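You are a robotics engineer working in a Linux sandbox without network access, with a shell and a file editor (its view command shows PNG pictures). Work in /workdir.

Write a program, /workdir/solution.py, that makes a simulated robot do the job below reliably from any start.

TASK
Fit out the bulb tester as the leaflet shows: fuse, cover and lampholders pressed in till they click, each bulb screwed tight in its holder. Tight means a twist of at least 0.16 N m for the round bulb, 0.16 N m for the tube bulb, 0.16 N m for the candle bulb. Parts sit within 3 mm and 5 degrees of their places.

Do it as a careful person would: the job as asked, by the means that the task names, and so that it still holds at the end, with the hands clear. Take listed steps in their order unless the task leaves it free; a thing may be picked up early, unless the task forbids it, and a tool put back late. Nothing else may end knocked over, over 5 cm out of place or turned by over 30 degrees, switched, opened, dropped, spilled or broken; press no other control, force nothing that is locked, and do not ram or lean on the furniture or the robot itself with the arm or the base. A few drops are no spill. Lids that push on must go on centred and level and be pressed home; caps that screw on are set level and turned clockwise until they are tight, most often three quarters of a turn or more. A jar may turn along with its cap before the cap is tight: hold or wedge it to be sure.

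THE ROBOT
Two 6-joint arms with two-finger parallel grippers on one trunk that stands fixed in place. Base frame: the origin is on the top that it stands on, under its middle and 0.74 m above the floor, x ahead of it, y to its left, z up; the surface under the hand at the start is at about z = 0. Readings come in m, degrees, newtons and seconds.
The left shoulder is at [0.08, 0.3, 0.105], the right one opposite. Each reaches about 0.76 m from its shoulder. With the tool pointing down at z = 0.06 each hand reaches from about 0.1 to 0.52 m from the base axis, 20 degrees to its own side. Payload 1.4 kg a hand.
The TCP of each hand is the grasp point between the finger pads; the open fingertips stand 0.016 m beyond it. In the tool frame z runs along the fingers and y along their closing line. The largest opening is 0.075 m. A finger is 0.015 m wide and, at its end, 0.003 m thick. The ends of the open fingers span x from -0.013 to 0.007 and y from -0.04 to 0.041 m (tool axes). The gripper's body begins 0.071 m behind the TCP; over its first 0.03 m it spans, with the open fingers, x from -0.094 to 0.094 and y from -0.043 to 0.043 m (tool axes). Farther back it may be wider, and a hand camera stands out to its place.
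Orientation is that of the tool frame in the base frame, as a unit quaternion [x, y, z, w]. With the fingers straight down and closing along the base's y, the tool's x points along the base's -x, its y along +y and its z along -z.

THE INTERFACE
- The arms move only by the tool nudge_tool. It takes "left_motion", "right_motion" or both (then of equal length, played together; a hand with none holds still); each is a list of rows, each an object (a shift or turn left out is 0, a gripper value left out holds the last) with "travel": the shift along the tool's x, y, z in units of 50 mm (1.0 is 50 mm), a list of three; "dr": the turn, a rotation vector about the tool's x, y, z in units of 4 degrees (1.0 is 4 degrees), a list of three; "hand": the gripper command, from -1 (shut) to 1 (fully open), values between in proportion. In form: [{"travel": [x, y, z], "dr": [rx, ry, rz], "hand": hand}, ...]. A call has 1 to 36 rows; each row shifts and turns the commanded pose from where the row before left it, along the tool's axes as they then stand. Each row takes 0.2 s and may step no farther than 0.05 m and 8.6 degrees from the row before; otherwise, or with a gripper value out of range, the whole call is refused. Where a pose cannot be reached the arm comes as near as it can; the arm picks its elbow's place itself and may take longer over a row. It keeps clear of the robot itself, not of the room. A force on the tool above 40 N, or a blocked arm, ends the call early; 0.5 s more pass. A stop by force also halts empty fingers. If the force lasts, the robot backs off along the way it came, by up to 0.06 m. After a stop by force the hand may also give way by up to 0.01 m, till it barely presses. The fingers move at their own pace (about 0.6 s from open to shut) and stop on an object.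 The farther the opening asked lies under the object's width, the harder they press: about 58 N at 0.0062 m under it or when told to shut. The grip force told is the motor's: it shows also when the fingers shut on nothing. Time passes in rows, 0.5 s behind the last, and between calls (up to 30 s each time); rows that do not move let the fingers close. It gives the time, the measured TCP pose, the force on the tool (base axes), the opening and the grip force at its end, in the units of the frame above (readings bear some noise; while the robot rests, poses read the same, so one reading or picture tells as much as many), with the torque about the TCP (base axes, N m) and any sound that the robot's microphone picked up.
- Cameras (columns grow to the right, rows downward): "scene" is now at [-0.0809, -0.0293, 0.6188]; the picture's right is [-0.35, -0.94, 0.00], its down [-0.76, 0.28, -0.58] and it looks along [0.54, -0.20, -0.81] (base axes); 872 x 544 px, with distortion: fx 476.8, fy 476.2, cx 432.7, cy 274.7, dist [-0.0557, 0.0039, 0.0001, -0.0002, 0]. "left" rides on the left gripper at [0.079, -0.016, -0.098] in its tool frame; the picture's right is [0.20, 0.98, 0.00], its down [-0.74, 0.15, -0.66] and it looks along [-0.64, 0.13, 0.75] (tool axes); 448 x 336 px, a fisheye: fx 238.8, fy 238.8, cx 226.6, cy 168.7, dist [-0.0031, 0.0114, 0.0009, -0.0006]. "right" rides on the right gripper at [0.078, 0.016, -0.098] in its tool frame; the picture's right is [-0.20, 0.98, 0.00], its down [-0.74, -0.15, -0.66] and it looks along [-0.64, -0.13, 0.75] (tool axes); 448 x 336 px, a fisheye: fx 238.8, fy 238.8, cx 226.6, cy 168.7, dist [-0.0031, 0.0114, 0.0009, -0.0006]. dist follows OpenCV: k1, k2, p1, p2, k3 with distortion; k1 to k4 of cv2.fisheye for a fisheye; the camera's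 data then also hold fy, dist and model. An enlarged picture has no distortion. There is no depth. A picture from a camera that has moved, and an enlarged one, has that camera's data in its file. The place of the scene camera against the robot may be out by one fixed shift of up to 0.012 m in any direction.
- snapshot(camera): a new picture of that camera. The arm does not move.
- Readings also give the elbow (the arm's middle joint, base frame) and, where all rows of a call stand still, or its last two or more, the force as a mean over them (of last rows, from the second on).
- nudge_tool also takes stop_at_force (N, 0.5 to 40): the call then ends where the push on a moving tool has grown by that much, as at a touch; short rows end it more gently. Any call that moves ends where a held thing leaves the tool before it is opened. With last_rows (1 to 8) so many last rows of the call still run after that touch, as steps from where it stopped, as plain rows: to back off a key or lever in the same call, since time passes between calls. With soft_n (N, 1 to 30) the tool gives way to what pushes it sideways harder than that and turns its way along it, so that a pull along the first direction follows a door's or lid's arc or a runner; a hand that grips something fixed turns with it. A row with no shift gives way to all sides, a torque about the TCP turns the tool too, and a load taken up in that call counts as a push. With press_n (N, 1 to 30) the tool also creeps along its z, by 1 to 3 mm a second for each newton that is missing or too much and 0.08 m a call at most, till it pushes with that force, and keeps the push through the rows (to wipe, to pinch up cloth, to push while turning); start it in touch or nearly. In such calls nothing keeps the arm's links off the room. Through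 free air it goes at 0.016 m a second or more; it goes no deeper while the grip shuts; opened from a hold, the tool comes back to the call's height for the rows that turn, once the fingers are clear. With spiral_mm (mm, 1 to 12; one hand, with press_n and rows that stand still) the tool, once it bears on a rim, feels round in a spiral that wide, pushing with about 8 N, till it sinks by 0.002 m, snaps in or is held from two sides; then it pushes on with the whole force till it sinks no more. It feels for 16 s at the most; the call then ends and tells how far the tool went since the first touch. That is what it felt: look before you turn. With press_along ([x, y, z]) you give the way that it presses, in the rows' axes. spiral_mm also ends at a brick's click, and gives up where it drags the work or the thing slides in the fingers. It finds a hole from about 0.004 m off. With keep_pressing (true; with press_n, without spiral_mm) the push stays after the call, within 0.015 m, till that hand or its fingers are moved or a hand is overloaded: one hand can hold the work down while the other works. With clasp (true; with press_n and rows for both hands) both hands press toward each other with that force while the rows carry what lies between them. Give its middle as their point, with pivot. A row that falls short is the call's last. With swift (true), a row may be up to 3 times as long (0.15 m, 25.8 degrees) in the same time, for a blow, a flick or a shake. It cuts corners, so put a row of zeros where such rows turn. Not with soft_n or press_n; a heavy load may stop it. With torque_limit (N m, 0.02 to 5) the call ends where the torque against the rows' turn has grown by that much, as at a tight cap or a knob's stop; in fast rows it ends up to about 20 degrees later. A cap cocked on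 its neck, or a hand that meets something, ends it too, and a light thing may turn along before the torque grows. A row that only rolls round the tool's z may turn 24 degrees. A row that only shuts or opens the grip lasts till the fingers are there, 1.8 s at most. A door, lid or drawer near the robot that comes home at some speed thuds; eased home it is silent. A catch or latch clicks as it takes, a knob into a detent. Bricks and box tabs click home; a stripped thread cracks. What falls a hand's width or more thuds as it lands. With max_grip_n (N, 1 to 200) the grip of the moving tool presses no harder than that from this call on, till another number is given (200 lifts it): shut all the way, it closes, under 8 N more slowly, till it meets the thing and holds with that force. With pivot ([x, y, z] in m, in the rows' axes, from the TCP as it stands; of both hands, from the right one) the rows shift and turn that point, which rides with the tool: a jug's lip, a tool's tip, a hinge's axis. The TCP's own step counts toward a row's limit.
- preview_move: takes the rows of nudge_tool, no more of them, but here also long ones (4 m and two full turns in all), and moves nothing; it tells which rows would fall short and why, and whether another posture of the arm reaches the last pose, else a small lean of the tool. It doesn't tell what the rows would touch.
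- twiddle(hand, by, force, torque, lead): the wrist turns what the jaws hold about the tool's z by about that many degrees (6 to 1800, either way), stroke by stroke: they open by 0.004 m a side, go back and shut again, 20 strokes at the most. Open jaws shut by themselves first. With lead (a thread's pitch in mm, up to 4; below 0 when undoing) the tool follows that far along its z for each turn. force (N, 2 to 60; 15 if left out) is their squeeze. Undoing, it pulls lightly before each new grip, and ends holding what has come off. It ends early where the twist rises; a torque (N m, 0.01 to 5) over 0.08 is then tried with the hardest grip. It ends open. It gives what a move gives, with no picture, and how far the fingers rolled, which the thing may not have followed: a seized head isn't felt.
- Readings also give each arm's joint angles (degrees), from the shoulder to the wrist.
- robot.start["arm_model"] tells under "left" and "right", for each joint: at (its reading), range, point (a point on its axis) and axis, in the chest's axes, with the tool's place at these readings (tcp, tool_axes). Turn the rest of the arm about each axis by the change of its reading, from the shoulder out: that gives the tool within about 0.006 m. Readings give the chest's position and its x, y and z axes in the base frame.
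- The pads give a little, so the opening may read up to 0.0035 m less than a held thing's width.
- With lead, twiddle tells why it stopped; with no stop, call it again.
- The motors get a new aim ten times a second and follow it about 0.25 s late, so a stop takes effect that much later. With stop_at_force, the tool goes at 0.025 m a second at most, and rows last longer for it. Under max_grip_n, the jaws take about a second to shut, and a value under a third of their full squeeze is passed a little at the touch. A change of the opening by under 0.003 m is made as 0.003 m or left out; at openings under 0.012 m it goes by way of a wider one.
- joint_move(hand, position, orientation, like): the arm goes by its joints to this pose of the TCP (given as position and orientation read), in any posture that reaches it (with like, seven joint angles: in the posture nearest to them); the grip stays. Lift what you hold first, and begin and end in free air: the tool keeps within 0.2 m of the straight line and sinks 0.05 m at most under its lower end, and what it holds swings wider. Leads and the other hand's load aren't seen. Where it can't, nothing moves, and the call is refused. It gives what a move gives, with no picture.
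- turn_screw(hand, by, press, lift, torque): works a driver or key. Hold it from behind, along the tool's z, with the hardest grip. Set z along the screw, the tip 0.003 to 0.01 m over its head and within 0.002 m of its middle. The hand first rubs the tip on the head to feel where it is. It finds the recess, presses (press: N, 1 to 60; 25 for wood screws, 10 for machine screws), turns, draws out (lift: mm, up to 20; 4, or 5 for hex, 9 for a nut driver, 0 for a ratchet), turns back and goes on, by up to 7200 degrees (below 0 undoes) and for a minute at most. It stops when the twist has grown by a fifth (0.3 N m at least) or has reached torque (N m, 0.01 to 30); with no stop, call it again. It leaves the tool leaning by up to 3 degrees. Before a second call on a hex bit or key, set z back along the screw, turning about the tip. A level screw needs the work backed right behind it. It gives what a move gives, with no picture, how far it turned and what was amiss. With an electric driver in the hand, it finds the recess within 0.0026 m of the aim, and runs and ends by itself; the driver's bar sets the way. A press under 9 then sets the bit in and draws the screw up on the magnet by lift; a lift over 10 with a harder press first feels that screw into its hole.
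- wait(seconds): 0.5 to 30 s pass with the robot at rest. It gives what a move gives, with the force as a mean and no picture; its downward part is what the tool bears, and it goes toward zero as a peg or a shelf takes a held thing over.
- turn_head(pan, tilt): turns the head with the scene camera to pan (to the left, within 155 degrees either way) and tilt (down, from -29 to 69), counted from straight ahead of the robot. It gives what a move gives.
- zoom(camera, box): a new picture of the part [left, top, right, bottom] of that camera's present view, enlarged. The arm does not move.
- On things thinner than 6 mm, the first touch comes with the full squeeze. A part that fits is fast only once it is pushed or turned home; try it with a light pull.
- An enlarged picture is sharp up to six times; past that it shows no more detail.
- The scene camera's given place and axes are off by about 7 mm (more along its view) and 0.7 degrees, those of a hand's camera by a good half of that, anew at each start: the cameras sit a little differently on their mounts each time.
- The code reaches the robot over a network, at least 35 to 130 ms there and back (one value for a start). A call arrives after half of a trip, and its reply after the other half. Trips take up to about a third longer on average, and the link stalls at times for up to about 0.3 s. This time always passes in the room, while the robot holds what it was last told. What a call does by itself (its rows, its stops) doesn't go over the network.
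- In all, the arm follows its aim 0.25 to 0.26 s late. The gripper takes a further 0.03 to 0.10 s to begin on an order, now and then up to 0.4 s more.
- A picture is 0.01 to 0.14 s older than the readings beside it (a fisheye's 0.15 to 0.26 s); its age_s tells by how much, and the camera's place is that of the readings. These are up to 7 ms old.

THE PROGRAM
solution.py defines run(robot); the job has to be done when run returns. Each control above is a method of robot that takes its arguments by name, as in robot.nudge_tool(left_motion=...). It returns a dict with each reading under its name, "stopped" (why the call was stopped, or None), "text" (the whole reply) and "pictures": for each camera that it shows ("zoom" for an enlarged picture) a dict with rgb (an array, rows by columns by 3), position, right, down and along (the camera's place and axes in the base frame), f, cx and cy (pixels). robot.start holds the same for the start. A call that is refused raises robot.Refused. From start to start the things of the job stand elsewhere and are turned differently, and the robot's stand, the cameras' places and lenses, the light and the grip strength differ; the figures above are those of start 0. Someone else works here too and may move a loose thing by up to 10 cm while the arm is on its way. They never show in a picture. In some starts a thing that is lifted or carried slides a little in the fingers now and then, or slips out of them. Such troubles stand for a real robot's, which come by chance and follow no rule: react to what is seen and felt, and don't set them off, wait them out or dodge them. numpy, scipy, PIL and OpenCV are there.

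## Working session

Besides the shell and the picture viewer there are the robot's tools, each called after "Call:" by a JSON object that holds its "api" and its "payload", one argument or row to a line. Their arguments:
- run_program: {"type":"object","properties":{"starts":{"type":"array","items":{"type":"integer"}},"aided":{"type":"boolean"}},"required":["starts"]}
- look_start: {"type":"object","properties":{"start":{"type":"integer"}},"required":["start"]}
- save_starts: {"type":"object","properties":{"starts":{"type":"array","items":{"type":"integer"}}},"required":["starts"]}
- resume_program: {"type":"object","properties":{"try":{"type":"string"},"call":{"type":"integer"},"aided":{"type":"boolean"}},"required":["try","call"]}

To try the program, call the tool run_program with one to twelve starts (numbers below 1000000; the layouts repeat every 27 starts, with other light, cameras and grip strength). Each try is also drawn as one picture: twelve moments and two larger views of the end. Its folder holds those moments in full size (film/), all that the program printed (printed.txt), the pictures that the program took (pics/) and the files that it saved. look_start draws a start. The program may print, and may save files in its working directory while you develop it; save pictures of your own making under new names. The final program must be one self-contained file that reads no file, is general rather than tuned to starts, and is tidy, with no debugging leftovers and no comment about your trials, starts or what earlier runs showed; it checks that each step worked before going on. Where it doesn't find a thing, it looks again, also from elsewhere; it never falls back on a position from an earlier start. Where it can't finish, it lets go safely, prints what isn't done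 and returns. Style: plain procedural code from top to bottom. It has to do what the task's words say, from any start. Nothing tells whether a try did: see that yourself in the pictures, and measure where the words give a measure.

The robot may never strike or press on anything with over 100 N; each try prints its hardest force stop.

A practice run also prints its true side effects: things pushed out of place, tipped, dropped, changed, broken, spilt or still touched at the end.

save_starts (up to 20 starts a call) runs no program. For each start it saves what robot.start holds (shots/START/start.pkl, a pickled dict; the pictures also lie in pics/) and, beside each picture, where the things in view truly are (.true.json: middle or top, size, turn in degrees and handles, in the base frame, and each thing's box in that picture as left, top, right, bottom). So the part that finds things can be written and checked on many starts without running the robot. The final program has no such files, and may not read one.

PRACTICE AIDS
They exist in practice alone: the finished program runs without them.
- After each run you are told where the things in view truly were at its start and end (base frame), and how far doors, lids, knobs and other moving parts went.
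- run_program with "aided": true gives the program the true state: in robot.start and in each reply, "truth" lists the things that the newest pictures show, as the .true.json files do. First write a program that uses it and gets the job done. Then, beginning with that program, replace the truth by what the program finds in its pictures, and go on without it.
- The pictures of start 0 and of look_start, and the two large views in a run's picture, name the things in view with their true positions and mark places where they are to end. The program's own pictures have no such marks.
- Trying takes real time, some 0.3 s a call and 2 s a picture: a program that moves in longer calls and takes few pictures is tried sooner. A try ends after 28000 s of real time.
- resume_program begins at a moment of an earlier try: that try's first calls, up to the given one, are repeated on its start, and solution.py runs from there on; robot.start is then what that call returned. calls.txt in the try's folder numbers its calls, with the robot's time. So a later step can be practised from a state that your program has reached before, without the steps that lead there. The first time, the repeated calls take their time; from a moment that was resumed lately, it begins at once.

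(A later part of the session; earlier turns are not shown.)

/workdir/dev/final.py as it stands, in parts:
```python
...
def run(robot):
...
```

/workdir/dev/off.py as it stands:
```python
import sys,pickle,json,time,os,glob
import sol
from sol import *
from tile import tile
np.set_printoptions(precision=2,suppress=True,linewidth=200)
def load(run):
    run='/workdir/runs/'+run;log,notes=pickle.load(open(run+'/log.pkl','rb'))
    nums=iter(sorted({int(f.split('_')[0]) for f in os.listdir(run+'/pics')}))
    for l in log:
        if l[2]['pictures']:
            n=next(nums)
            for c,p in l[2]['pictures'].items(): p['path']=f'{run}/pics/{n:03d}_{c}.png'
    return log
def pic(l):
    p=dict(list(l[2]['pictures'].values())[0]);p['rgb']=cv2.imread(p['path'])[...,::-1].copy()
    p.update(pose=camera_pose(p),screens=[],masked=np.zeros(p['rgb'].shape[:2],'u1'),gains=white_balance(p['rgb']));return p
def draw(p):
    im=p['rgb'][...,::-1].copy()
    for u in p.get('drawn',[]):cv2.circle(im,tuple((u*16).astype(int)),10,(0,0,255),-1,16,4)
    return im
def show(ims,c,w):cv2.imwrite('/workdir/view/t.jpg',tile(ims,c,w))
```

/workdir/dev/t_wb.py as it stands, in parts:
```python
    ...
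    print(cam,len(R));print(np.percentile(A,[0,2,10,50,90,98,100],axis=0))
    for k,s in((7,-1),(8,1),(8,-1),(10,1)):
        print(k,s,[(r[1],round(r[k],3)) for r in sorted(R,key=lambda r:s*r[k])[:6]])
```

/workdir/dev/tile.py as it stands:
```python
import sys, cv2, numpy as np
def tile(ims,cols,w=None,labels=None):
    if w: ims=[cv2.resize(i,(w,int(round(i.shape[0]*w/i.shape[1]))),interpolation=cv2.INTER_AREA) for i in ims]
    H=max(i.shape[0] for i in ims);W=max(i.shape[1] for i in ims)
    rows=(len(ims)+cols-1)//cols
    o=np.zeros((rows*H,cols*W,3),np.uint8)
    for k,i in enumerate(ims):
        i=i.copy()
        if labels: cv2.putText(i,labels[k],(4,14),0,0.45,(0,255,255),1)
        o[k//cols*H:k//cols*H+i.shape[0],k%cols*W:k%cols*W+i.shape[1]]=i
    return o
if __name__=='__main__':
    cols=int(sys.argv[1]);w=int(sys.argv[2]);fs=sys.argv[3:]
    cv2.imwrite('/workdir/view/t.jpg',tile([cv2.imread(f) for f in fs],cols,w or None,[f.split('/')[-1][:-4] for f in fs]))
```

```bash
cd /workdir/dev && sed -i 's/(r\[1\],round(r\[k\],3))/(r[1],round(float(r[k]),3))/; s/for k,s in((7,-1),(8,1),(8,-1),(10,1))/for k,s in((4,1),(4,-1),(5,1),(5,-1),(6,1),(6,-1),(7,-1),(8,1),(8,-1),(9,-1),(10,1))/' t_wb.py && OMP_NUM_THREADS=1 python t_wb.py; cat ../src/f_grips.py
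```

```text
scene 168
[[  0.252   0.253   0.921   0.955   0.939   0.     89.      0.    340.835]
 [  0.288   0.289   0.932   0.981   0.953   0.     95.68    0.    361.809]
 [  0.305   0.306   0.953   0.987   0.979   0.    104.      1.    397.978]
 [  0.36    0.365   0.984   0.997   1.018   0.    117.      1.    473.284]
 [  0.432   0.436   1.029   1.007   1.045   0.007 129.      1.    547.498]
 [  0.501   0.508   1.057   1.013   1.063   0.008 136.32    1.    596.089]
 [  0.539   0.535   1.086   1.014   1.109   0.009 151.      1.    687.597]]
4 1 [('4', 0.921), ('130', 0.923), ('355', 0.926), ('46', 0.93), ('28', 0.935), ('159', 0.936)]
4 -1 [('26', 1.086), ('364', 1.068), ('25', 1.061), ('317', 1.06), ('84', 1.053), ('372', 1.05)]
5 1 [('159', 0.955), ('134', 0.973), ('26', 0.975), ('375', 0.98), ('30', 0.981), ('381', 0.981)]
5 -1 [('120', 1.014), ('130', 1.014), ('376', 1.013), ('335', 1.013), ('358', 1.012), ('64', 1.012)]
6 1 [('26', 0.939), ('364', 0.946), ('84', 0.948), ('317', 0.953), ('25', 0.953), ('74', 0.956)]
6 -1 [('159', 1.109), ('4', 1.073), ('130', 1.063), ('56', 1.063), ('134', 1.063), ('355', 1.063)]
7 -1 [('26', 0.009), ('348', 0.009), ('135', 0.009), ('370', 0.008), ('155', 0.008), ('361', 0.008)]
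8 1 [('300', 89.0), ('48', 93.0), ('56', 94.0), ('341', 95.0), ('347', 97.0), ('135', 98.0)]
8 -1 [('334', 151.0), ('326', 145.0), ('147', 138.0), ('323', 137.0), ('12', 135.0), ('41', 133.0)]
9 -1 [('1', 1.0), ('10', 1.0), ('8', 1.0), ('9', 1.0), ('12', 1.0), ('21', 1.0)]
10 1 [('48', 340.835), ('378', 348.978), ('107', 360.598), ('347', 361.248), ('302', 362.898), ('135', 366.905)]
right 168
[[  0.171   0.173   0.898   0.977   0.93    0.     85.      0.    280.476]
 [  0.199   0.196   0.919   0.984   0.977   0.    103.02    0.    305.081]
 [  0.336   0.338   0.938   0.993   1.001   0.    116.      0.    344.918]
 [  0.419   0.422   0.971   1.003   1.027   0.    133.5     1.    414.694]
 [  0.49    0.495   1.002   1.011   1.059   0.006 151.3     1.    523.731]
 [  0.499   0.503   1.025   1.019   1.076   0.007 158.      1.    580.735]
 [  0.515   0.517   1.085   1.034   1.092   0.012 169.      2.    651.352]]
4 1 [('328', 0.898), ('42', 0.908), ('100', 0.917), ('58', 0.918), ('122', 0.919), ('332', 0.921)]
4 -1 [('95', 1.085), ('144', 1.083), ('306', 1.056), ('117', 1.025), ('368', 1.024), ('25', 1.023)]
5 1 [('144', 0.977), ('306', 0.978), ('333', 0.981), ('90', 0.984), ('146', 0.984), ('160', 0.985)]
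5 -1 [('84', 1.034), ('332', 1.021), ('343', 1.02), ('100', 1.02), ('128', 1.017), ('377', 1.015)]
6 1 [('95', 0.93), ('144', 0.939), ('306', 0.966), ('33', 0.975), ('368', 0.98), ('25', 0.98)]
6 -1 [('328', 1.092), ('42', 1.081), ('58', 1.076), ('122', 1.076), ('18', 1.076), ('71', 1.069)]
7 -1 [('328', 0.012), ('130', 0.007), ('18', 0.007), ('49', 0.007), ('335', 0.007), ('378', 0.007)]
8 1 [('63', 85.0), ('302', 101.0), ('355', 101.0), ('5', 102.0), ('144', 105.0), ('18', 108.0)]
8 -1 [('323', 169.0), ('339', 163.0), ('348', 159.0), ('135', 158.0), ('334', 158.0), ('381', 158.0)]
9 -1 [('318', 2.0), ('377', 2.0), ('1', 1.0), ('10', 1.0), ('2', 1.0), ('8', 1.0)]
10 1 [('355', 280.476), ('160', 284.394), ('362', 292.847), ('100', 303.035), ('357', 309.054), ('128', 310.672)]
# ---------------------------------------------------------------- the parts, their places and their grips

def grip_at(point, tilt, inset, turn=0):
    """The tool's pose in a part's frame that has the point between the pads, inset mm from their ends."""
    on_pad = mm([min(6 - inset, -2.5), 0, 16 - inset])
    return shift(mm(point)) @ spin(Z, rad(turn)) @ spin(Y, rad(180 + tilt)) @ shift(-on_pad)


def part(name, place, twins, grips, **facts):
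    """twins: the turns that leave the part as it is; grips: (tool pose, width, cost of using it at the place)."""
    pad = mm([[x, side, z] for z in range(-28, 17, 4) for x in np.linspace(0.82 * z - 20, 6, 8) for side in (1, -1)])
    grips = [(G, width / 1000, cost) for G, width, cost in grips
             if distance(MODELS[name], carry(G, pad * [1.15, width / 2, 1.1])).min() > -0.0003]
    poses, widths, costs = map(np.array, zip(*grips))
    return SimpleNamespace(name=name, place=place, twins=twins, grips=poses, widths=widths, costs=costs, **facts)


def turns(count):
    return spin(Z, np.linspace(0, 2 * np.pi, count, endpoint=False))


def both_ways(*tilts):
    return sorted({sign * tilt for tilt in tilts for sign in (1, -1)})


def fuse_part():
    grips = [(grip_at([0, 0, 0], 90 + tilt, 4 - abs(tilt) / 10), 10.1, abs(tilt) / 5) for tilt in both_ways(0, 6)]
    return part("cartridge fuse", shift(mm([120, 0, 45.7])) @ spin(Y, rad(90)),
                np.concatenate([turns(24), spin(X, np.pi) @ turns(24)]), grips, steady=1, entry=0.007,
                seat=0, squeeze=45, mate="tester")


def cover_part():
    grips = [(grip_at([x, 0, 18], tilt, 11, turn), width, abs(tilt) / 30 + abs(x) / 5 + turn / 200)
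             for tilt in both_ways(0, 15, 30, 40, 50, 90)
             for x, turn, width in ((0, 0, 34), (18, 0, 34), (-18, 0, 34), (0, 90, 58))]
    return part("fuse cover", shift(mm([120, 0, 30])), turns(2), grips, steady=3, entry=0.021, seat=0, squeeze=45,
                mate="tester")


def holder_part(name, x):
    width, side = 2000 * MODELS[name]["profile"][0, 1], 2000 * MODELS[name]["boxes"][0][1, X]
    grips = [(grip_at([0, 0, height], tilt, inset, turn), width, abs(tilt) / 60 + 2 / inset)
             for tilt in both_ways(0, 15, 30, 40, 46, 52, 58, 65, 75, 90, 115, 135, 160)
             for turn in range(0, 90, 15) for height, inset in ((30, 12), (34, 8))]
    grips += [(grip_at([0, 0, 6], tilt, 11), side, NEVER) for tilt in both_ways(125, 140)]
    return part(name, shift(mm([x, 0, 22])), turns(4), grips, steady=2, entry=0.008, seat=0.006, squeeze=45,
                mate="tester")


def bulb_part(name, holder, waist, seat):
    """A grip in which the glass hides the screw base from the hand camera is of no use at the holder."""
    width = 2000 * MODELS[name]["profile"][:, 1].max()
    grips = [(grip_at([0, 0, waist], tilt, inset), width, abs(tilt) / 100 + 4 / inset + NEVER * (0 < tilt < 80))
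             for tilt in both_ways(0, 20, 35, 50, 60, 70, 80, 90, 105, 120, 135, 160) for inset in (8, 11)]
    return part(name, holder.place @ shift(mm([0, 0, 27])), turns(24), grips, steady=1, entry=0.017, seat=seat / 1000,
                squeeze=32, mate=holder.name, waist=waist)


NEVER = 99.0
TIGHT = 0.16
HOLDERS = [holder_part("white lampholder", -125), holder_part("black lampholder", -40),
           holder_part("brown lampholder", 40)]
BULBS = [bulb_part("round bulb", HOLDERS[0], 56, 10), bulb_part("tube bulb", HOLDERS[1], 62, 8),
         bulb_part("candle bulb", HOLDERS[2], 58, 7)]
PARTS = [fuse_part(), cover_part()] + HOLDERS + BULBS
BACK = shift([0, 0, -0.04])
PADS = mm([-3, 0, 8])
SURE_REACH = 0.66


def access_cost(w, part, tools, opening, touching=NEVER):
    """How tight it is for the open hand to come to each pose and leave it upward. Poses tried before cost more."""
    stations = np.stack([tools, tools @ shift(BACK[:3, 3] / 2), tools @ BACK, shift(0.025 * UP) @ tools], -3)
    q = posture_for(stations, w.arm.foot)
    joints, balls = joint_room(w.arm, q).min(-1), hand_balls(opening)
    ok = joints > 0
    ok[ok] = (carry(tools[ok], balls[:, :3])[..., Z] - balls[:, 3]).min(1) > -0.006
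    costs = np.full(ok.shape, NEVER)
    if ok.any():
        body, fingers = clearance(w, q[ok].reshape(-1, 6), opening, skip=[part.name]).reshape(-1, 4, 2).min(1).T
        costs[ok] = np.minimum(2 * np.exp(-body / 0.008) + 2 * np.exp(-fingers / 0.002) + np.exp(-joints[ok] / rad(5))
                               + 2 * np.abs(tools[ok][:, Z, Y]) + 0.1 * norm(q[ok][:, 0, 4:], axis=1), NEVER)
        costs[ok] += touching * ((body < 0.001) | (fingers < 0))
        for T in w.tried:
            costs[ok] += 1.5 * np.exp(-norm(gap(T, tools[ok]) / spread(25, 25, 25, 25), axis=1) ** 2)
    return costs


def grip_options(w, part, poses, grips, openings):
    """For each pose of the part and each grip: the cost of taking or leaving it so, and the tool's pose."""
    tools = poses[:, None, None] @ part.twins @ grips[:, None]
    costs = np.zeros(tools.shape[:3])
    for opening in set(openings):
        costs[:, openings == opening] = access_cost(w, part, tools[:, openings == opening], opening)
    best = costs.argmin(2)
    return costs.min(2), tools[(*np.indices(best.shape), best)]


def pinch(model, grips):
    """Centres each grip on what lies between its pads. Gives the grips, their widths and how unsure they are."""
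    x, y, z = np.moveaxis(carry(inv(grips).astype(np.float32), model["cloud"]), -1, 0)
    inset, sides = np.minimum(np.minimum(0.006 - x, 0.016 - z), (x + 0.02 - 0.82 * z) / 1.3), np.array([y, -y])
    outer, inner, deep = (np.where(inset > depth, sides, -0.05 - 9 * depth).max(2) for depth in (-0.002, 0.004, 0.007))
    touched = (inset > -0.002) & (sides > outer[..., None] - 0.0004)
    touch = np.stack([(x * touched).sum(2), (z * touched).sum(2)], -1) / (touched.sum(2)[..., None] + 1e-6)
    widths = np.maximum(outer.sum(0), 0.005)
    slope, shallow = (outer - inner).max(0) / 0.006, np.minimum((outer - deep).max(0) / 0.003, 1)
    skew = norm(touch[0] - touch[1], axis=1) / widths
    lever = norm(carry(inv(grips), model["middle"][None])[:, 0, ::2] - touch[0], axis=1)
    unsure = 10 * slope + shallow + 8 * skew + 30 * lever + NEVER * ((widths > 0.064) | (z.min(1) < -0.05))
    return grips @ shift(np.outer(outer[0] - outer[1], [0, 0.5, 0])), widths, unsure


def awkward_grip(w, part):
    """Searches for any grip that can take a part which lies far off or close to something: (grip, width, opening)."""
    model, T, count = MODELS[part.name], w.things[part.name], 20000
    core = carry(T, model["middle"] + rng.choice(model["skin"] - model["middle"], count) * [0.3, 0.3, 0.8])
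    tools = (shift(core) @ spin(Z, rng.uniform(-np.pi, np.pi, count)) @ spin(Y, np.pi - rng.uniform(0, 1.2, count))
             @ spin(Z, rng.uniform(-np.pi, np.pi, count)) @ shift(mm([1, 0, -11])))
    tools = tools[joint_room(w.arm, posture_for(tools, w.arm.foot)) > rad(1)][:1000]
    if not len(tools):
        return None
    spare = np.full(len(tools), 0.008)
    for size in np.geomspace(1, 0.15, 12):
        grips, widths, costs = pinch(model, inv(T) @ tools)
        tools, openings = T @ grips, np.round((widths + spare) / 0.002) * 0.002
        costs += 8 * np.exp((widths - openings) / 0.003)
        for opening in set(openings):
            costs[openings == opening] += access_cost(w, part, tools[openings == opening], opening, 2)
        order = np.argsort(costs)[:25]
        parents, steps = rng.choice(order, 200), rng.normal(size=(200, 6)) * spread(2, 2, 7, 7) * size
        tools = np.concatenate([tools[order], nudged(tools[parents], steps, mm([0, 0, 11]))])
        spare = np.clip(np.r_[spare[order], rng.normal(spare[parents], 0.0015)], 0.004, 0.012)
    best = order[0]
    note("awkward", part.name, costs[best], pinch(model, grips[[best]])[2], widths[best] * 1000, "at", carry(grips[best], mm([0, 0, 11])) * 1000, "y up", tools[0][2, 1])  #D
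    return grips[best], widths[best], openings[best]


def goal_pose(w, part):
    return w.things["tester"] @ part.place


def free_rests(w, part, T, count):
    """Poses in which the part could be set down on a clear patch of the bench: steady ones, or tilted as in T."""
    model = MODELS[part.name]
    places = w.bench[norm(w.bench - FEET["right"][:3, 3], axis=1) < 0.55]
    places = places[room_at(w, places + 0.02 * UP, model["reach"], [part.name]) > 0.02]
    as_it_is = shift(-np.r_[carry(T, model["middle"])[:2], carry(T, model["skin"])[:, Z].min() - 0.001]) @ T
    rests = rng.choice(2 * model["rests"][:part.steady] + [as_it_is], count)
    return shift(rng.choice(places, count)) @ spin(Z, rng.uniform(0, 2 * np.pi, count)) @ rests


def plan_move(w, part):
    """Chooses a grip and where to take the part with it: to its place, or else to where it can be gripped anew."""
    poses = np.array([w.things[part.name], goal_pose(w, part)])
    grips, widths, openings = part.grips, part.widths, part.widths + 0.012
    if grip_options(w, part, poses[:1], grips, openings)[0].min() > 3.5:
        extra = awkward_grip(w, part)
        if extra:
            grips, widths, openings = (np.array([*old, new]) for old, new in zip((grips, widths, openings), extra))
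    costs, tools = grip_options(w, part, poses, grips, openings)
    costs[1] += np.r_[part.costs, NEVER][:len(grips)]
    for good_enough in (4, 7, 9, 12, NEVER):
        onward = np.r_[NEVER, 0, np.full(len(poses) - 2, NEVER)]
        for _ in range(2):
            onward[2:] = 1.5 + (costs[2:] + (costs + onward[:, None]).min(0)).min(1)
        onward[2:][[not at_rest(part.name, T) for T in poses[2:]]] = 4
        total = costs[0] + costs + onward[:, None]
        stop, grip = np.unravel_index(total.argmin(), total.shape)
        if total.min() < good_enough:
            note("plan", part.name, "stop", stop, "cost", total.min(), costs[0, grip], costs[stop, grip], "tilts", np.degrees(np.arccos(-tools[[0, stop], grip, 2, 2])), np.sign(tools[[0, stop], grip, 2, 0]))  #D
            return SimpleNamespace(take=tools[0, grip], width=widths[grip], opening=openings[grip],
                                   rest=None if stop == 1 else poses[stop])
        if costs[0].min() >= NEVER:
            break
        more = free_rests(w, part, poses[0], 30)
        more_costs, more_tools = grip_options(w, part, more, grips, openings)
        poses, costs, tools = map(np.concatenate, ((poses, more), (costs, more_costs), (tools, more_tools)))
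    return None


def plan_rake(w, part):
    """A stroke that lays the shut fingers over a far part, as far beyond it as they reach, and draws them in."""
    skin, count = carry(w.things[part.name], MODELS[part.name]["skin"]), 3000
    top = np.r_[skin.mean(0)[:2], skin[:, Z].max() + 0.007]
    facing = shift(top) @ spin(Z, np.arctan2(*(top - w.arm.foot[:3, 3])[[Y, X]]))
    overhangs, rolls = rng.uniform(0.01, 0.035, count), rng.choice([1, -1], count) * rng.uniform(70, 95, count)
    tools = (spin(Y, np.pi - rad(rng.uniform(40, 70, count))) @ spin(Z, rad(rolls))
             @ shift(np.outer(overhangs, UP) + mm([3, 0, -16])))
    steps = mm([[-5, 0, 30], [0, 0, 0], [0, 0, -8], [0, 0, 0], [-15, 0, 30]]) + np.zeros((count, 1, 1))
    steps[:, 3:, X] -= 1.2 * overhangs[:, None]
    strokes = posture_for(facing @ shift(steps) @ tools[:, None], w.arm.foot)
    ok = joint_room(w.arm, strokes).min(1) > rad(1)
    if not ok.any():
        return None
    rooms = clearance(w, strokes[ok][:, [0, 1, 3, 4]].reshape(-1, 6), 0, skip=[part.name])
    body, fingers = rooms.reshape(-1, 4, 2).min(1).T
    merits = (2 * overhangs[ok] + np.minimum(body, 0.015)) * (body > 0.005) * (fingers > 0)
    note("rake", overhangs[ok][merits.argmax()] * 1000, body[merits.argmax()] * 1000, fingers[merits.argmax()] * 1000, np.degrees(strokes[ok][merits.argmax(), 1]))  #D
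    return strokes[ok][merits.argmax()] if merits.max() > 0 else None
```

```bash
cd /workdir/dev && cat ../src/g_handling.py
```

```text
# ---------------------------------------------------------------- taking and carrying a part

def nearest_twin(part, T, like):
    options = T @ part.twins
    return options[norm(gap(like, options)[:, 3:], axis=1).argmin()]


def held_pose(w):
    return w.arm.tool @ inv(w.grip)


def lookout(w, grip):
    """The posture a little short of a grip, raised where the hand camera would look too flatly along the bench."""
    too_low = max(grip[Z, 3] + 0.085 - (grip @ BACK @ w.arm.told_mount)[Z, 3], 0)
    options = posture_for(shift(np.outer([1, 0.7, 0.4, 0], too_low * UP)) @ grip @ BACK, w.arm.foot)
    options = options[joint_room(w.arm, options) > 0]
    room = room_along(w, options)
    return options[room >= min(room[-1], 0.015)][0]


def draw_near(w, part):
    """Rolls or drags the part a little way toward the arm, if it lies too far off to be gripped."""
    far = norm(carry(inv(w.arm.foot) @ w.things[part.name], MODELS[part.name]["middle"])[:2]) > SURE_REACH
    stroke = plan_rake(w, part) if far else None
    if stroke is not None:
        set_jaws(w, 0, max_grip_n=10)
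        go(w, stroke[0])
        settle(w, raised(tool_pose(stroke[1], w.arm.foot), 0.012), 0.0025)
        slide(w, tool_pose(stroke[2], w.arm.foot))
        travel(w, np.vstack([np.linspace(a, b, 10) for a, b in zip(stroke[2:], stroke[3:])]), 0.06)


def reach_for(w, part):
    """Brings the open hand before the part and checks that it and its neighbours are still where they were."""
    for _ in range(4):
        known, move = w.things[part.name], plan_move(w, part)
        if move is None:
            draw_near(w, part)
            del w.things[part.name]
            raise Setback("no way to grip the %s where it lay" % part.name)
        w.tried.append(move.take)
        if w.arm.opening > move.opening + 0.002:
            set_jaws(w, move.opening)
        go(w, lookout(w, move.take))
        set_jaws(w, move.opening)
        others_moved = check_things(w)
        seen = inspect(w, "hand", part.name, known)
        if seen is None:
            w.things.pop(part.name, None)
            raise Setback("the %s is not where it was" % part.name)
        seen = w.things[part.name] = nearest_twin(part, seen, known)
        change = gap(known, seen, MODELS[part.name]["middle"])
        note("hand sees", part.name, change[:3] * 1000, np.degrees(change[3:]))  #D
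        if not others_moved and norm(change[:3]) < 0.006 and norm(change[3:]) < rad(8):
            move.take = seen @ inv(known) @ move.take
            return move
        w.tried.pop()
    raise Setback("the %s does not keep still" % part.name)


def take(w, part):
    move = reach_for(w, part)
    if norm(gap(w.arm.tool, move.take @ BACK)[:3]) > 0.015:
        slide(w, move.take @ BACK)
    for short, within in ((0.024, 0.0018), (0.011, 0.0012), (0, 0.0012)):
        settle(w, move.take @ shift(-short * UP), within)
    if gap(np.eye(4), inv(w.arm.tool) @ move.take)[Z] > 0.0035:
        raise Setback("the fingers do not get round the " + part.name)
    set_jaws(w, 0, max_grip_n=part.squeeze)
    if abs(w.arm.opening + 0.001 - move.width) > 0.005:
        raise Setback("the grip on the %s missed" % part.name)
    centred = w.arm.tool @ shift((inv(w.arm.tool) @ move.take)[:3, 3] * [0, 1, 0])
    w.held, w.grip = part.name, inv(w.things.pop(part.name)) @ centred
    return move


def measure_grip(w, pictures):
    """Fits how the held part sits in the fingers. Gives how far it has slid, or infinity if it can't be made out."""
    model, freedom = MODELS[w.held], np.r_[mm([1.5, 0.5, 1.5]), rad([2, 4, 2])]
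    views = [(dict(p, pose=inv(p["tool"]) @ p["pose"], screens=[(m, inv(p["tool"]) @ T) for m, T in p["screens"]]),
              model) for p in pictures]
    best = edge_fit(views, inv(w.grip), freedom)
    for slip in rad([0, 0, 0, -10, 10, -20, 20, -35, 35, -50, 50, -70, 70]):
        if slip and best["share"] > 0.85:
            break
        T = shift(PADS) @ spin(Y, slip) @ shift(-PADS) @ inv(w.grip)
        if slip:
            T = edge_search(views, T, 2.5 * freedom)
        fit = edge_fit(views, edge_search(views, T, freedom), freedom)
        if fit["share"] > best["share"] + 0.01 + abs(slip) / 10 and fit["count"] > 0.7 * best["count"]:
            best = fit
    if best["share"] < 0.6 or best["count"] < 25:
        note("HELD PART NOT SEEN")  #D
        return np.inf
    for p, m in views: edge_terms(p, m, best["pose"], 1); shown(p, "held %.2f %d" % (best["share"], best["count"]))  #D
    d = gap(inv(w.grip), best["pose"], carry(w.grip, PADS)); note("held", best["share"], best["count"], d[:3] * 1000, np.degrees(d[3:]))  #D
    change, w.grip = norm(gap(inv(w.grip), best["pose"])[:3]), inv(best["pose"])
    return change


def lower_onto(w, T):
    """Lowers the held part with a few newtons at most, steering it over the pose T."""
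    arm, goal, stuck = w.arm, T @ w.grip, 0
    while stuck < 2:
        height = gap(goal, arm.tool)[Z]
        strain = strain_of(arm)
        step = np.clip(strain + gap(arm.tool, raised(goal, height - 0.0045))[:3], -0.01, 0.01) - strain
        slide(w, shift(arm.tool[:3, 3] + step - goal[:3, 3]) @ goal)
        stuck += strain[Z] < -0.003 and height - gap(goal, arm.tool)[Z] < 0.001 or height < -0.01
        note("   lower", gap(goal, arm.tool)[:3] * 1000, "strain", (strain + step) * 1000, "F", np.array(w.reply["right_force"]))  #D


def let_go(w, opening):
    relax(w)
    w.things[w.held], w.held = held_pose(w), None
    away = w.arm.tool @ BACK
    set_jaws(w, opening)
    slide(w, raised(away, 0.003))


def leave_at(w, T, opening):
    name = w.held
    lower_onto(w, T)
    let_go(w, opening)
    w.things[name] = T


def set_down(w, part, planned=None):
    """Sets the held part down in the planned pose if it can, else where that is handiest."""
    opening, rests = w.arm.opening + 0.012, free_rests(w, part, held_pose(w), 60)
    if planned is not None:
        rests[0] = planned
    costs, tools = (item[:, 0] for item in grip_options(w, part, rests, w.grip[None], np.array([opening])))
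    costs += [0 if at_rest(part.name, T) else 3 for T in rests]
    best = 0 if planned is not None and costs[0] < NEVER else costs.argmin()
    if costs[best] >= NEVER:
        raise Setback("no place to set the %s down" % part.name)
    go(w, posture_for(raised(tools[best], 0.022), w.arm.foot))
    slide(w, raised(tools[best], 0.006))
    leave_at(w, tools[best] @ inv(w.grip), opening)


def bring(w, part):
    """Takes the part and holds it over its place; on the way it is set down and gripped anew as often as needed."""
    for _ in range(5):
        move = take(w, part)
        slide(w, raised(move.take, 0.025), rest=2)
        if np.isinf(measure_grip(w, [look(w, "hand", around(part.name, held_pose(w), 0.012))])):
            leave_at(w, move.take @ inv(w.grip), move.opening)
            continue
        set_trim(w, np.eye(4))
        costs, tools = grip_options(w, part, goal_pose(w, part)[None], w.grip[None], np.array([move.opening]))
        if move.rest is None and costs[0, 0] < NEVER:
            w.tried.append(tools[0, 0])
            go(w, posture_for(raised(tools[0, 0], part.entry + 0.015), w.arm.foot))
            return tools[0, 0] @ inv(w.grip)
        set_down(w, part, move.rest)
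    raise Setback("no grip brings the %s to its place" % part.name)


# ---------------------------------------------------------------- setting a part in and pressing it home

def trim_arm(w, picture, name):
    """Takes out what is left of the arm's error in this posture, by where a fixed thing appears to the hand.

    Gives how large that error was, or infinity where the thing could not be made out.
    """
    views, T, fit = [(picture, MODELS[name])], w.things[name], dict(share=-1)
    for size in (1, 2, 4, 4):
        guess = edge_search(views, T, spread(size, size, 0.3, 0.3)) if size > 1 else T
        wider = edge_fit(views, edge_search(views, guess, spread(1, 1, 0.2, 0.2)), spread(1.2, 1.2, 0.3, 0.3))
        if wider["share"] > fit["share"] + 0.04:
            fit = wider
        if fit["share"] > 0.9:
            break
    edge_terms(picture, MODELS[name], fit["pose"], 1); shown(picture, "trim %.2f %d" % (fit["share"], fit["count"]))  #D
    d = gap(w.arm.tool, T @ inv(fit["pose"]) @ w.arm.tool); note("trim", fit["share"], fit["count"], d[:3] * 1000, np.degrees(d[3:]))  #D
    if fit["share"] < 0.6 or fit["count"] < 35:
        return np.inf
    change = T @ inv(fit["pose"])
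    set_trim(w, change @ w.arm.trim)
    picture.update(pose=change @ picture["pose"], tool=change @ picture["tool"])
    return norm(gap(w.arm.tool, change @ w.arm.tool)[:3])


def line_up(w, part, goal):
    """Holds the part straight over its place, as both cameras see it."""
    error = np.inf
    for height in part.entry + mm([11, 8, 14]):
        settle(w, raised(goal, height) @ w.grip, 0.0025)
        close = look(w, "hand", np.vstack([around(part.name, held_pose(w), 0.015), around(part.name, goal, 0.03)]))
        error = min(error, trim_arm(w, close, part.mate))
        slip = measure_grip(w, [close, look(w, "scene", around(part.name, held_pose(w), 0.01))])
        if slip < 0.002 and error < 0.003:
            break
    if np.isinf(error + slip):
        raise Setback("can't see the %s over its place" % part.name)
    settle(w, raised(goal, part.entry + 0.005) @ w.grip, 0.0008)


def bends_for(arm, forces):
    """How far the aim of each soft joint must lie past it for the pads to exert these forces."""
    levers = gap(arm.tool, tool_pose(arm.q + 1e-6 * np.eye(6), arm.foot), PADS)[:, :3] / 1e-6
    return forces @ levers.T / STIFFNESS


def push(w, forces):
    """Exerts these forces one after the other, and then none."""
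    aims = np.vstack([w.arm.aim, w.arm.read + bends_for(w.arm, forces), w.arm.read])
    nudge(w, np.vstack([np.linspace(a, b, int(np.abs(b - a).sum() / rad(5)) + 2)[1:] for a, b in zip(aims, aims[1:])]))


def wiggle(w):
    a = np.linspace(0, 4 * np.pi, 24)
    push(w, np.c_[3.5 * np.sin(a / 4) * np.cos(a), 3.5 * np.sin(a / 4) * np.sin(a), 0 * a - 4])


def press_home(w):
    """Presses the held part down, harder each time, till it clicks or the arm can't press harder in this posture."""
    arm = w.arm
    for force in (12, 20, 28, 35):
        bends = bends_for(arm, -force * UP)
        free = joint_room(arm, arm.q + bends) > 0 and own_room(arm, arm.read[None] + bends, arm.opening)[0] > 0
        if "snap" not in w.heard and free and np.abs(bends).max() < rad(20):
            push(w, np.outer([0.3, 0.6, 1, 1, 1, 1, 0.5], -force * UP))
            note("press", force, w.heard, w.arm.tool[2, 3] * 1000)  #D
    return "snap" in w.heard


def set_in(w, part):
    """Brings the part and lowers it into its place. All but a bulb are pressed as well."""
    goal = bring(w, part)
    for _ in range(3):
        line_up(w, part, goal)
        lower_onto(w, goal)
        if gap(goal, held_pose(w))[Z] > max(part.seat + 0.0015, 0.003):
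            wiggle(w)
            note("WIGGLED", gap(goal, held_pose(w))[:3] * 1000)  #D
        if part.mate == "tester":
            press_home(w)
        note("set in", part.name, gap(goal, held_pose(w))[:3] * 1000)  #D
        if "snap" in w.heard or gap(goal, held_pose(w))[Z] < min(part.seat + 0.003, part.entry - 0.0015):
            let_go(w, w.arm.opening + 0.012)
            return
        slide(w, raised(goal, part.entry + 0.015) @ w.grip)
    raise Setback("the %s does not go in" % part.name)


def in_place(w, part, T):
    """Whether the part in this pose stands in its place, home or not."""
    goal, slack = goal_pose(w, part), part.seat if part.mate == "tester" else part.entry - 0.003
    miss = gap(goal, nearest_twin(part, T, goal))
    return norm(miss[:2]) < 0.003 + slack / 5 and -0.004 < miss[Z] < 0.003 + slack and norm(miss[3:5]) < rad(12)


def click_in(w, part):
    if not in_place(w, part, w.things[part.name]):
        w.heard = ""
        set_in(w, part)
    if "snap" not in w.heard:
        move = take(w, part)
        if not press_home(w):
            raise Setback("the %s does not click" % part.name)
        let_go(w, move.opening)


# ---------------------------------------------------------------- screwing a bulb in

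def plan_stroke(w, part, opening):
    """The longest clockwise sweep of tool poses about the bulb's axis; the hand leans only where that gains much."""
    loose, best = raised(goal_pose(w, part), part.seat), []
    for tilt in (0, -10, 10, -20, 20, -30, 30):
        tools = loose @ spin(Z, -rad(np.arange(0, 720, 5))) @ grip_at([0, 0, part.waist], tilt, 11)
        q = posture_for(tools, w.arm.foot)
        free = joint_room(w.arm, q) > rad(2.5)
        if free.any():
            free[free] = clearance(w, q[free], opening, skip=[part.name]).min(1) > 0.008
            sweep = max(np.split(tools, np.flatnonzero(~free)), key=len)[1:]
            best = sweep if len(sweep) > 1.15 * len(best) else best
    if len(best) < 8:
        raise Setback("no room to turn the " + part.name)
    note("stroke", 5 * len(best), np.degrees(np.arccos(-best[0][2, 2])))  #D
    return best


def plan_way_in(w, sweep, opening):
    """A pose of the sweep at which the open fingers can come round the bulb, and the pose to come from."""
    ways = shift(mm([[0, 0, -55], [0, 0, -40], [-30, 0, -35], [-38, 0, -15], [-42, 0, 0],
                     [-30, 0, -55], [0, 0, -70]]))
    stations = (sweep[:, None] @ ways).reshape(-1, 4, 4)
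    q = posture_for(stations, w.arm.foot)
    room = np.minimum(joint_room(w.arm, q) - rad(2), rad(4)) / 4
    room[room > 0] = np.minimum(room[room > 0], clearance(w, q[room > 0], opening).min(1))
    best = (room - 2e-5 * np.arange(len(room))).argmax()
    note("way in", best // len(ways), best % len(ways), room[best] * 1000)  #D
    return best // len(ways), stations[best]


def swing(w, sweep, index):
    """Turns the open hand about the bulb to that pose of the sweep."""
    now = norm(gap(w.arm.tool, sweep)[:, 3:], axis=1).argmin()
    if now != index:
        travel(w, posture_for(sweep[np.linspace(now, index, abs(now - index) + 1).astype(int)], w.arm.foot), 0.2)
    settle(w, sweep[index], 0.0012)


def twist(w):
    return w.reply[w.arm.side + "_wrist_torque"][Z]


def tighten(w, part):
    """Turns on in small steps. Tells whether the twist rose to well over what is asked, friction allowed for."""
    axis, twists = shift(goal_pose(w, part)[:3, 3]), []
    for _ in range(14):
        T = axis @ spin(Z, -rad(2.5)) @ inv(axis) @ w.arm.tool
        if joint_room(w.arm, posture_for(T, w.arm.foot) + w.arm.aim - w.arm.read) < 0:
            break
        slide(w, T, rest=2)
        twists.append(twist(w))
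        if min(twists[-2:]) > 2.5 * TIGHT and len(twists) > 1 or len(twists) > 3 and max(twists) < TIGHT:
            break
    note("twists", np.array(twists))  #D
    return len(twists) > 1 and min(twists[-2:]) > 2.5 * TIGHT


def look_at_bulb(w, part):
    """Measures with both cameras how high the bulb stands over its seat."""
    T, freedom = w.things.pop(part.name), spread(1.5, 3, 3, 1)
    close = look(w, "hand", np.vstack([around(part.mate, w.things[part.mate], 0.06), around(part.name, T, 0.01)]))
    close["screens"].append((MODELS[part.name], T))
    trim_arm(w, close, "tester")
    views = [(picture, MODELS[part.name]) for picture in (close, look(w, "scene", around(part.name, T, 0.015)))]
    fit = max((edge_fit(views, edge_search(views, T, freedom), freedom) for _ in range(3)), key=lambda f: f["share"])
    for p, m in views: edge_terms(p, m, fit["pose"], 1); shown(p, "bulb %.2f %d" % (fit["share"], fit["count"]))  #D
    note("bulb at", gap(goal_pose(w, part), fit["pose"])[:3] * 1000, np.degrees(np.arccos(fit["pose"][2, 2])), fit["share"], fit["count"])  #D
    if fit["share"] < 0.65 or fit["count"] < 40 or not in_place(w, part, fit["pose"]):
        raise Setback("the %s is not in its holder" % part.name)
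    w.things[part.name] = fit["pose"]
    return gap(goal_pose(w, part), fit["pose"])[Z]


def screw_in(w, part):
    if not in_place(w, part, w.things[part.name]):
        set_in(w, part)
        set_trim(w, np.eye(4))
    opening = part.widths[0] + 0.016
    sweep = plan_stroke(w, part, opening)
    index, station = plan_way_in(w, sweep, opening)
    set_jaws(w, opening)
    go(w, posture_for(station, w.arm.foot), rest=3)
    height = np.clip(look_at_bulb(w, part), 0, part.seat)
    settle(w, sweep[index], 0.002)
    tight, turned = False, 0
    while not tight and turned < 1800:
        stroke = raised(sweep, height - part.seat)
        swing(w, stroke, 0)
        set_jaws(w, 0, max_grip_n=part.squeeze)
        start = w.arm.tool
        nudge(w, aims_along(w.arm, posture_for(raised(stroke, -0.005), w.arm.foot), 0.18, 0), torque_limit=0.22)
        tight = bool(w.reply["stopped"]) and tighten(w, part)
        turned += 5 * max(norm(gap(w.arm.tool, sweep)[:, 3:], axis=1).argmin(), 12)
        height = max(height + min(gap(start, w.arm.tool)[Z], 0), 0)
        note("screw", turned, height * 1000, tight, [(t["centre"][2], t["yaw"], t["tilt"]) for t in w.reply.get("truth") or [] if t["name"] == part.name])  #D
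        relax(w)
        set_jaws(w, opening)
    swing(w, raised(sweep, height - part.seat), index)
    settle(w, station, 0.004)
    w.things[part.name] = raised(goal_pose(w, part), height)
    if look_at_bulb(w, part) > 0.004 or not tight:
        raise Setback("the %s does not screw home" % part.name)
```

```bash
cd /workdir/dev && cat drops.py; grep -n "cover" ../runs/044_start88/notes.txt | grep -v "lower\|travel" | cut -c1-170 | head -30; echo; grep -n "cover" ../runs/044_start160/notes.txt | cut -c1-170 | head -30; cat pv.py
```

```text
import sys; sys.path.insert(0,'/workdir/dev')
from run import wrap
import sol, numpy as np
real_go=sol.go;dropped=set();R=np.random.default_rng()
def go(w,goal,rest=1):
    if w.held and w.held not in dropped and R.random()<.75:
        dropped.add(w.held)
        aims=sol.aims_along(w.arm,sol.find_path(w,goal),.18,0)[:R.integers(1,5)]
        sol.nudge(w,aims);sol.note('INJECT',w.held,w.arm.tool[:3,3]*1000)
        sol.set_jaws(w,w.arm.opening+.02);sol.set_jaws(w,0);sol.nudge(w,aims[-1:])
    real_go(w,goal,rest)
sol.go=go
run=wrap(sol.run)
8:[9 32s r104] inspect scene fuse cover 0.873 0.873 1 96 41.4 False
157:[146 294s r481] plan fuse cover stop 1 cost 0.951 0.164 0.788 tilts [15.24 15.  ] [-1. -1.]
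160:[150 300s r490] inspect hand fuse cover 0.874 0.892 1 96 31.7 False
161:[150 300s r490] hand sees fuse cover [-0.24  0.74 -0.13] [-0.06 -0.06 -0.02]
170:[158 314s r501] INJECT fuse cover [ 214.44 -144.21   75.09]
171:[161 319s r504] SETBACK fit_part the fuse cover slipped out of the fingers
176:[165 329s r523] inspect scene fuse cover 0.0868 0.0868 0.294 25 10.1 False
178:[169 338s r550] inspect scene fuse cover 0.603 0.603 0.979 94 36 False
180:[169 338s r550] plan fuse cover stop 1 cost 1.49 0.306 1.19 tilts [15.05 15.  ] [-1. -1.]
183:[174 362s r562] inspect hand fuse cover 0.893 0.893 0.99 95 42.7 False
184:[174 362s r562] hand sees fuse cover [-1.12  0.82  0.4 ] [-0.43  0.4   0.39]
214:[198 409s r614] set in fuse cover [-1.89  3.88 21.93]
237:[215 440s r650] set in fuse cover [-4.35  1.4  22.23]
261:[233 474s r689] set in fuse cover [-1.02  3.09 22.7 ]
263:[234 475s r690] SETBACK fit_part the fuse cover does not go in
279:[249 507s r723] inspect scene fuse cover 0.0792 0.0792 0.354 34 11.6 False
281:[253 514s r748] inspect scene fuse cover 0.781 0.781 0.979 94 33.4 False
283:[253 514s r748] plan fuse cover stop 1 cost 2.72 0.437 2.29 tilts [14.91 15.  ] [-1. -1.]
286:[259 539s r762] inspect hand fuse cover 0.836 0.836 0.979 94 29.7 False
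287:[259 539s r762] hand sees fuse cover [-1.72  0.77  0.78] [ 0.2  -0.29  0.17]
319:[285 588s r806] set in fuse cover [-0.35  1.23 22.15]
337:[298 614s r831] set in fuse cover [ 1.45  1.74 22.16]
360:[315 649s r865] set in fuse cover [-1.19  0.09 22.17]
362:[316 651s r866] SETBACK fit_part the fuse cover does not go in
380:[332 684s r915] inspect scene fuse cover 0.08 0.08 0.354 34 12.2 False
382:[336 694s r947] inspect scene fuse cover 0.848 0.848 0.979 94 38.2 False
384:[336 694s r947] plan fuse cover stop 1 cost 3.17 0.498 2.68 tilts [14.96 15.  ] [-1. -1.]
387:[341 717s r960] inspect hand fuse cover 0.914 0.914 1 96 42.7 False
388:[341 717s r960] hand sees fuse cover [-3.78  0.76  1.24] [-1.14  0.03  0.9 ]
414:[361 761s r1009] set in fuse cover [ 1.55 -1.21 21.31]

8:[9 33s r109] inspect scene fuse cover 0.938 0.938 1 96 40.6 False
173:[159 328s r545] plan fuse cover stop 1 cost 1.22 0.484 0.741 tilts [0.27 0.  ] [ 1. -1.]
176:[163 335s r554] inspect hand fuse cover 0.906 0.906 1 96 32.2 False
177:[163 335s r554] hand sees fuse cover [-0.2   0.15  0.62] [ 0.29 -0.26  0.13]
186:[171 349s r566] INJECT fuse cover [ 200.17 -203.89  107.47]
187:[174 354s r569] SETBACK fit_part the fuse cover slipped out of the fingers
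192:[178 364s r593] inspect scene fuse cover 0.0705 0.0705 0.365 35 12.8 False
194:[182 373s r624] inspect scene fuse cover 0.763 0.763 0.938 90 38.3 False
196:[182 373s r625] plan fuse cover stop 1 cost 4.39 1.84 2.55 tilts [39.65 50.  ] [ 1. -1.]
199:[187 397s r638] inspect hand fuse cover 0.381 0.381 0.865 83 29.2 False
200:[187 397s r638] hand sees fuse cover [-0.9  -1.21  0.79] [-0.14  0.3  -0.22]
229:[210 448s r692] set in fuse cover [ 5.95 -3.44 23.4 ]
250:[225 478s r727] set in fuse cover [ 6.73  0.19 22.66]
269:[239 508s r759] set in fuse cover [ 5.74 -4.67 22.35]
271:[240 510s r760] SETBACK fit_part the fuse cover does not go in
288:[255 536s r789] inspect scene fuse cover 0.0841 0.0841 0.37 34 12.7 False
290:[259 545s r814] inspect scene fuse cover 0.883 0.883 0.875 84 29 False
292:[259 545s r814] plan fuse cover stop 1 cost 1.62 0.227 1.39 tilts [14.83 15.  ] [-1. -1.]
295:[264 565s r825] inspect hand fuse cover 0.55 0.55 0.938 90 36 False
296:[264 565s r825] hand sees fuse cover [ 0.59 -0.63 -0.37] [ 0.12 -0.02  0.6 ]
323:[285 608s r871] set in fuse cover [ 4.59 -2.41 21.84]
343:[300 637s r914] set in fuse cover [ 5.47  0.24 21.83]
370:[321 673s r966] set in fuse cover [ 2.7  -2.29 21.8 ]
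372:[322 674s r968] SETBACK fit_part the fuse cover does not go in
390:[337 699s r994] inspect scene fuse cover 0.0705 0.0705 0.365 35 12.8 False
392:[341 706s r1023] inspect scene fuse cover 0.927 0.927 0.99 95 39.8 False
394:[341 706s r1023] plan fuse cover stop 1 cost 2.12 0.309 1.81 tilts [15.37 15.  ] [-1. -1.]
397:[346 727s r1035] inspect hand fuse cover 0.64 0.64 0.958 92 27.7 False
398:[346 727s r1035] hand sees fuse cover [-1.03 -2.01  0.06] [ 0.47 -0.59  0.51]
431:[372 775s r1084] set in fuse cover [ 7.19 -0.52 21.39]
# pv.py run width call... : tile raw pictures of these calls (fit overlay if there is one)
import sys;from off import *
run=sys.argv[1];log=load(run);ims=[];lab=[]
for c in sys.argv[3:]:
    f=sorted(glob.glob(f'/workdir/runs/{run}/fit/{int(c):03d}_*'))
    ims.append(cv2.imread(f[-1] if f else list(log[int(c)][2]['pictures'].values())[0]['path']));lab.append(c)
w=int(sys.argv[2]);cv2.imwrite('/workdir/view/t.jpg',tile(ims,min(len(ims),1600//w),w,lab))
```

```bash
cd /workdir/dev && cat > t1.py <<'E'
from off import *
ims=[];lab=[]
for run,calls in(('044_start88',[9,150,169,174,253,259,336,341]),('044_start160',[9,163,182,187,259,264,341,346])):
    log=load(run)
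    for c in calls:
        ims.append(cv2.imread(list(log[c][2]['pictures'].values())[0]['path']));lab.append(run[-3:]+' '+str(c))
        print(run,c,[(np.round(t['centre'],3),t.get('yaw'),t.get('tilt')) for t in log[c][2].get('truth',[]) if t['name']=='fuse cover'])
cv2.imwrite('/workdir/view/t.jpg',tile(ims,4,400,lab))
E
OMP_NUM_THREADS=1 python t1.py
```

```text
044_start88 9 [(array([ 0.25, -0.14,  0.01]), -135.0, 0)]
044_start88 150 [(array([ 0.25, -0.14,  0.01]), -135.0, 0)]
044_start88 169 []
044_start88 174 []
044_start88 253 [(array([0.28, 0.11, 0.01]), 176.0, 180)]
044_start88 259 [(array([0.28, 0.11, 0.01]), 176.0, 180)]
044_start88 336 []
044_start88 341 []
044_start160 9 [(array([ 0.19, -0.19,  0.01]), -104.0, 0)]
044_start160 163 [(array([ 0.19, -0.19,  0.01]), -104.0, 0)]
044_start160 182 [(array([ 0.26, -0.23,  0.02]), -129.0, 90)]
044_start160 187 [(array([ 0.26, -0.23,  0.02]), -129.0, 90)]
044_start160 259 []
044_start160 264 []
044_start160 341 [(array([ 0.27, -0.56,  0.01]), 42.0, 180)]
044_start160 346 [(array([ 0.27, -0.56,  0.01]), 42.0, 180)]
```

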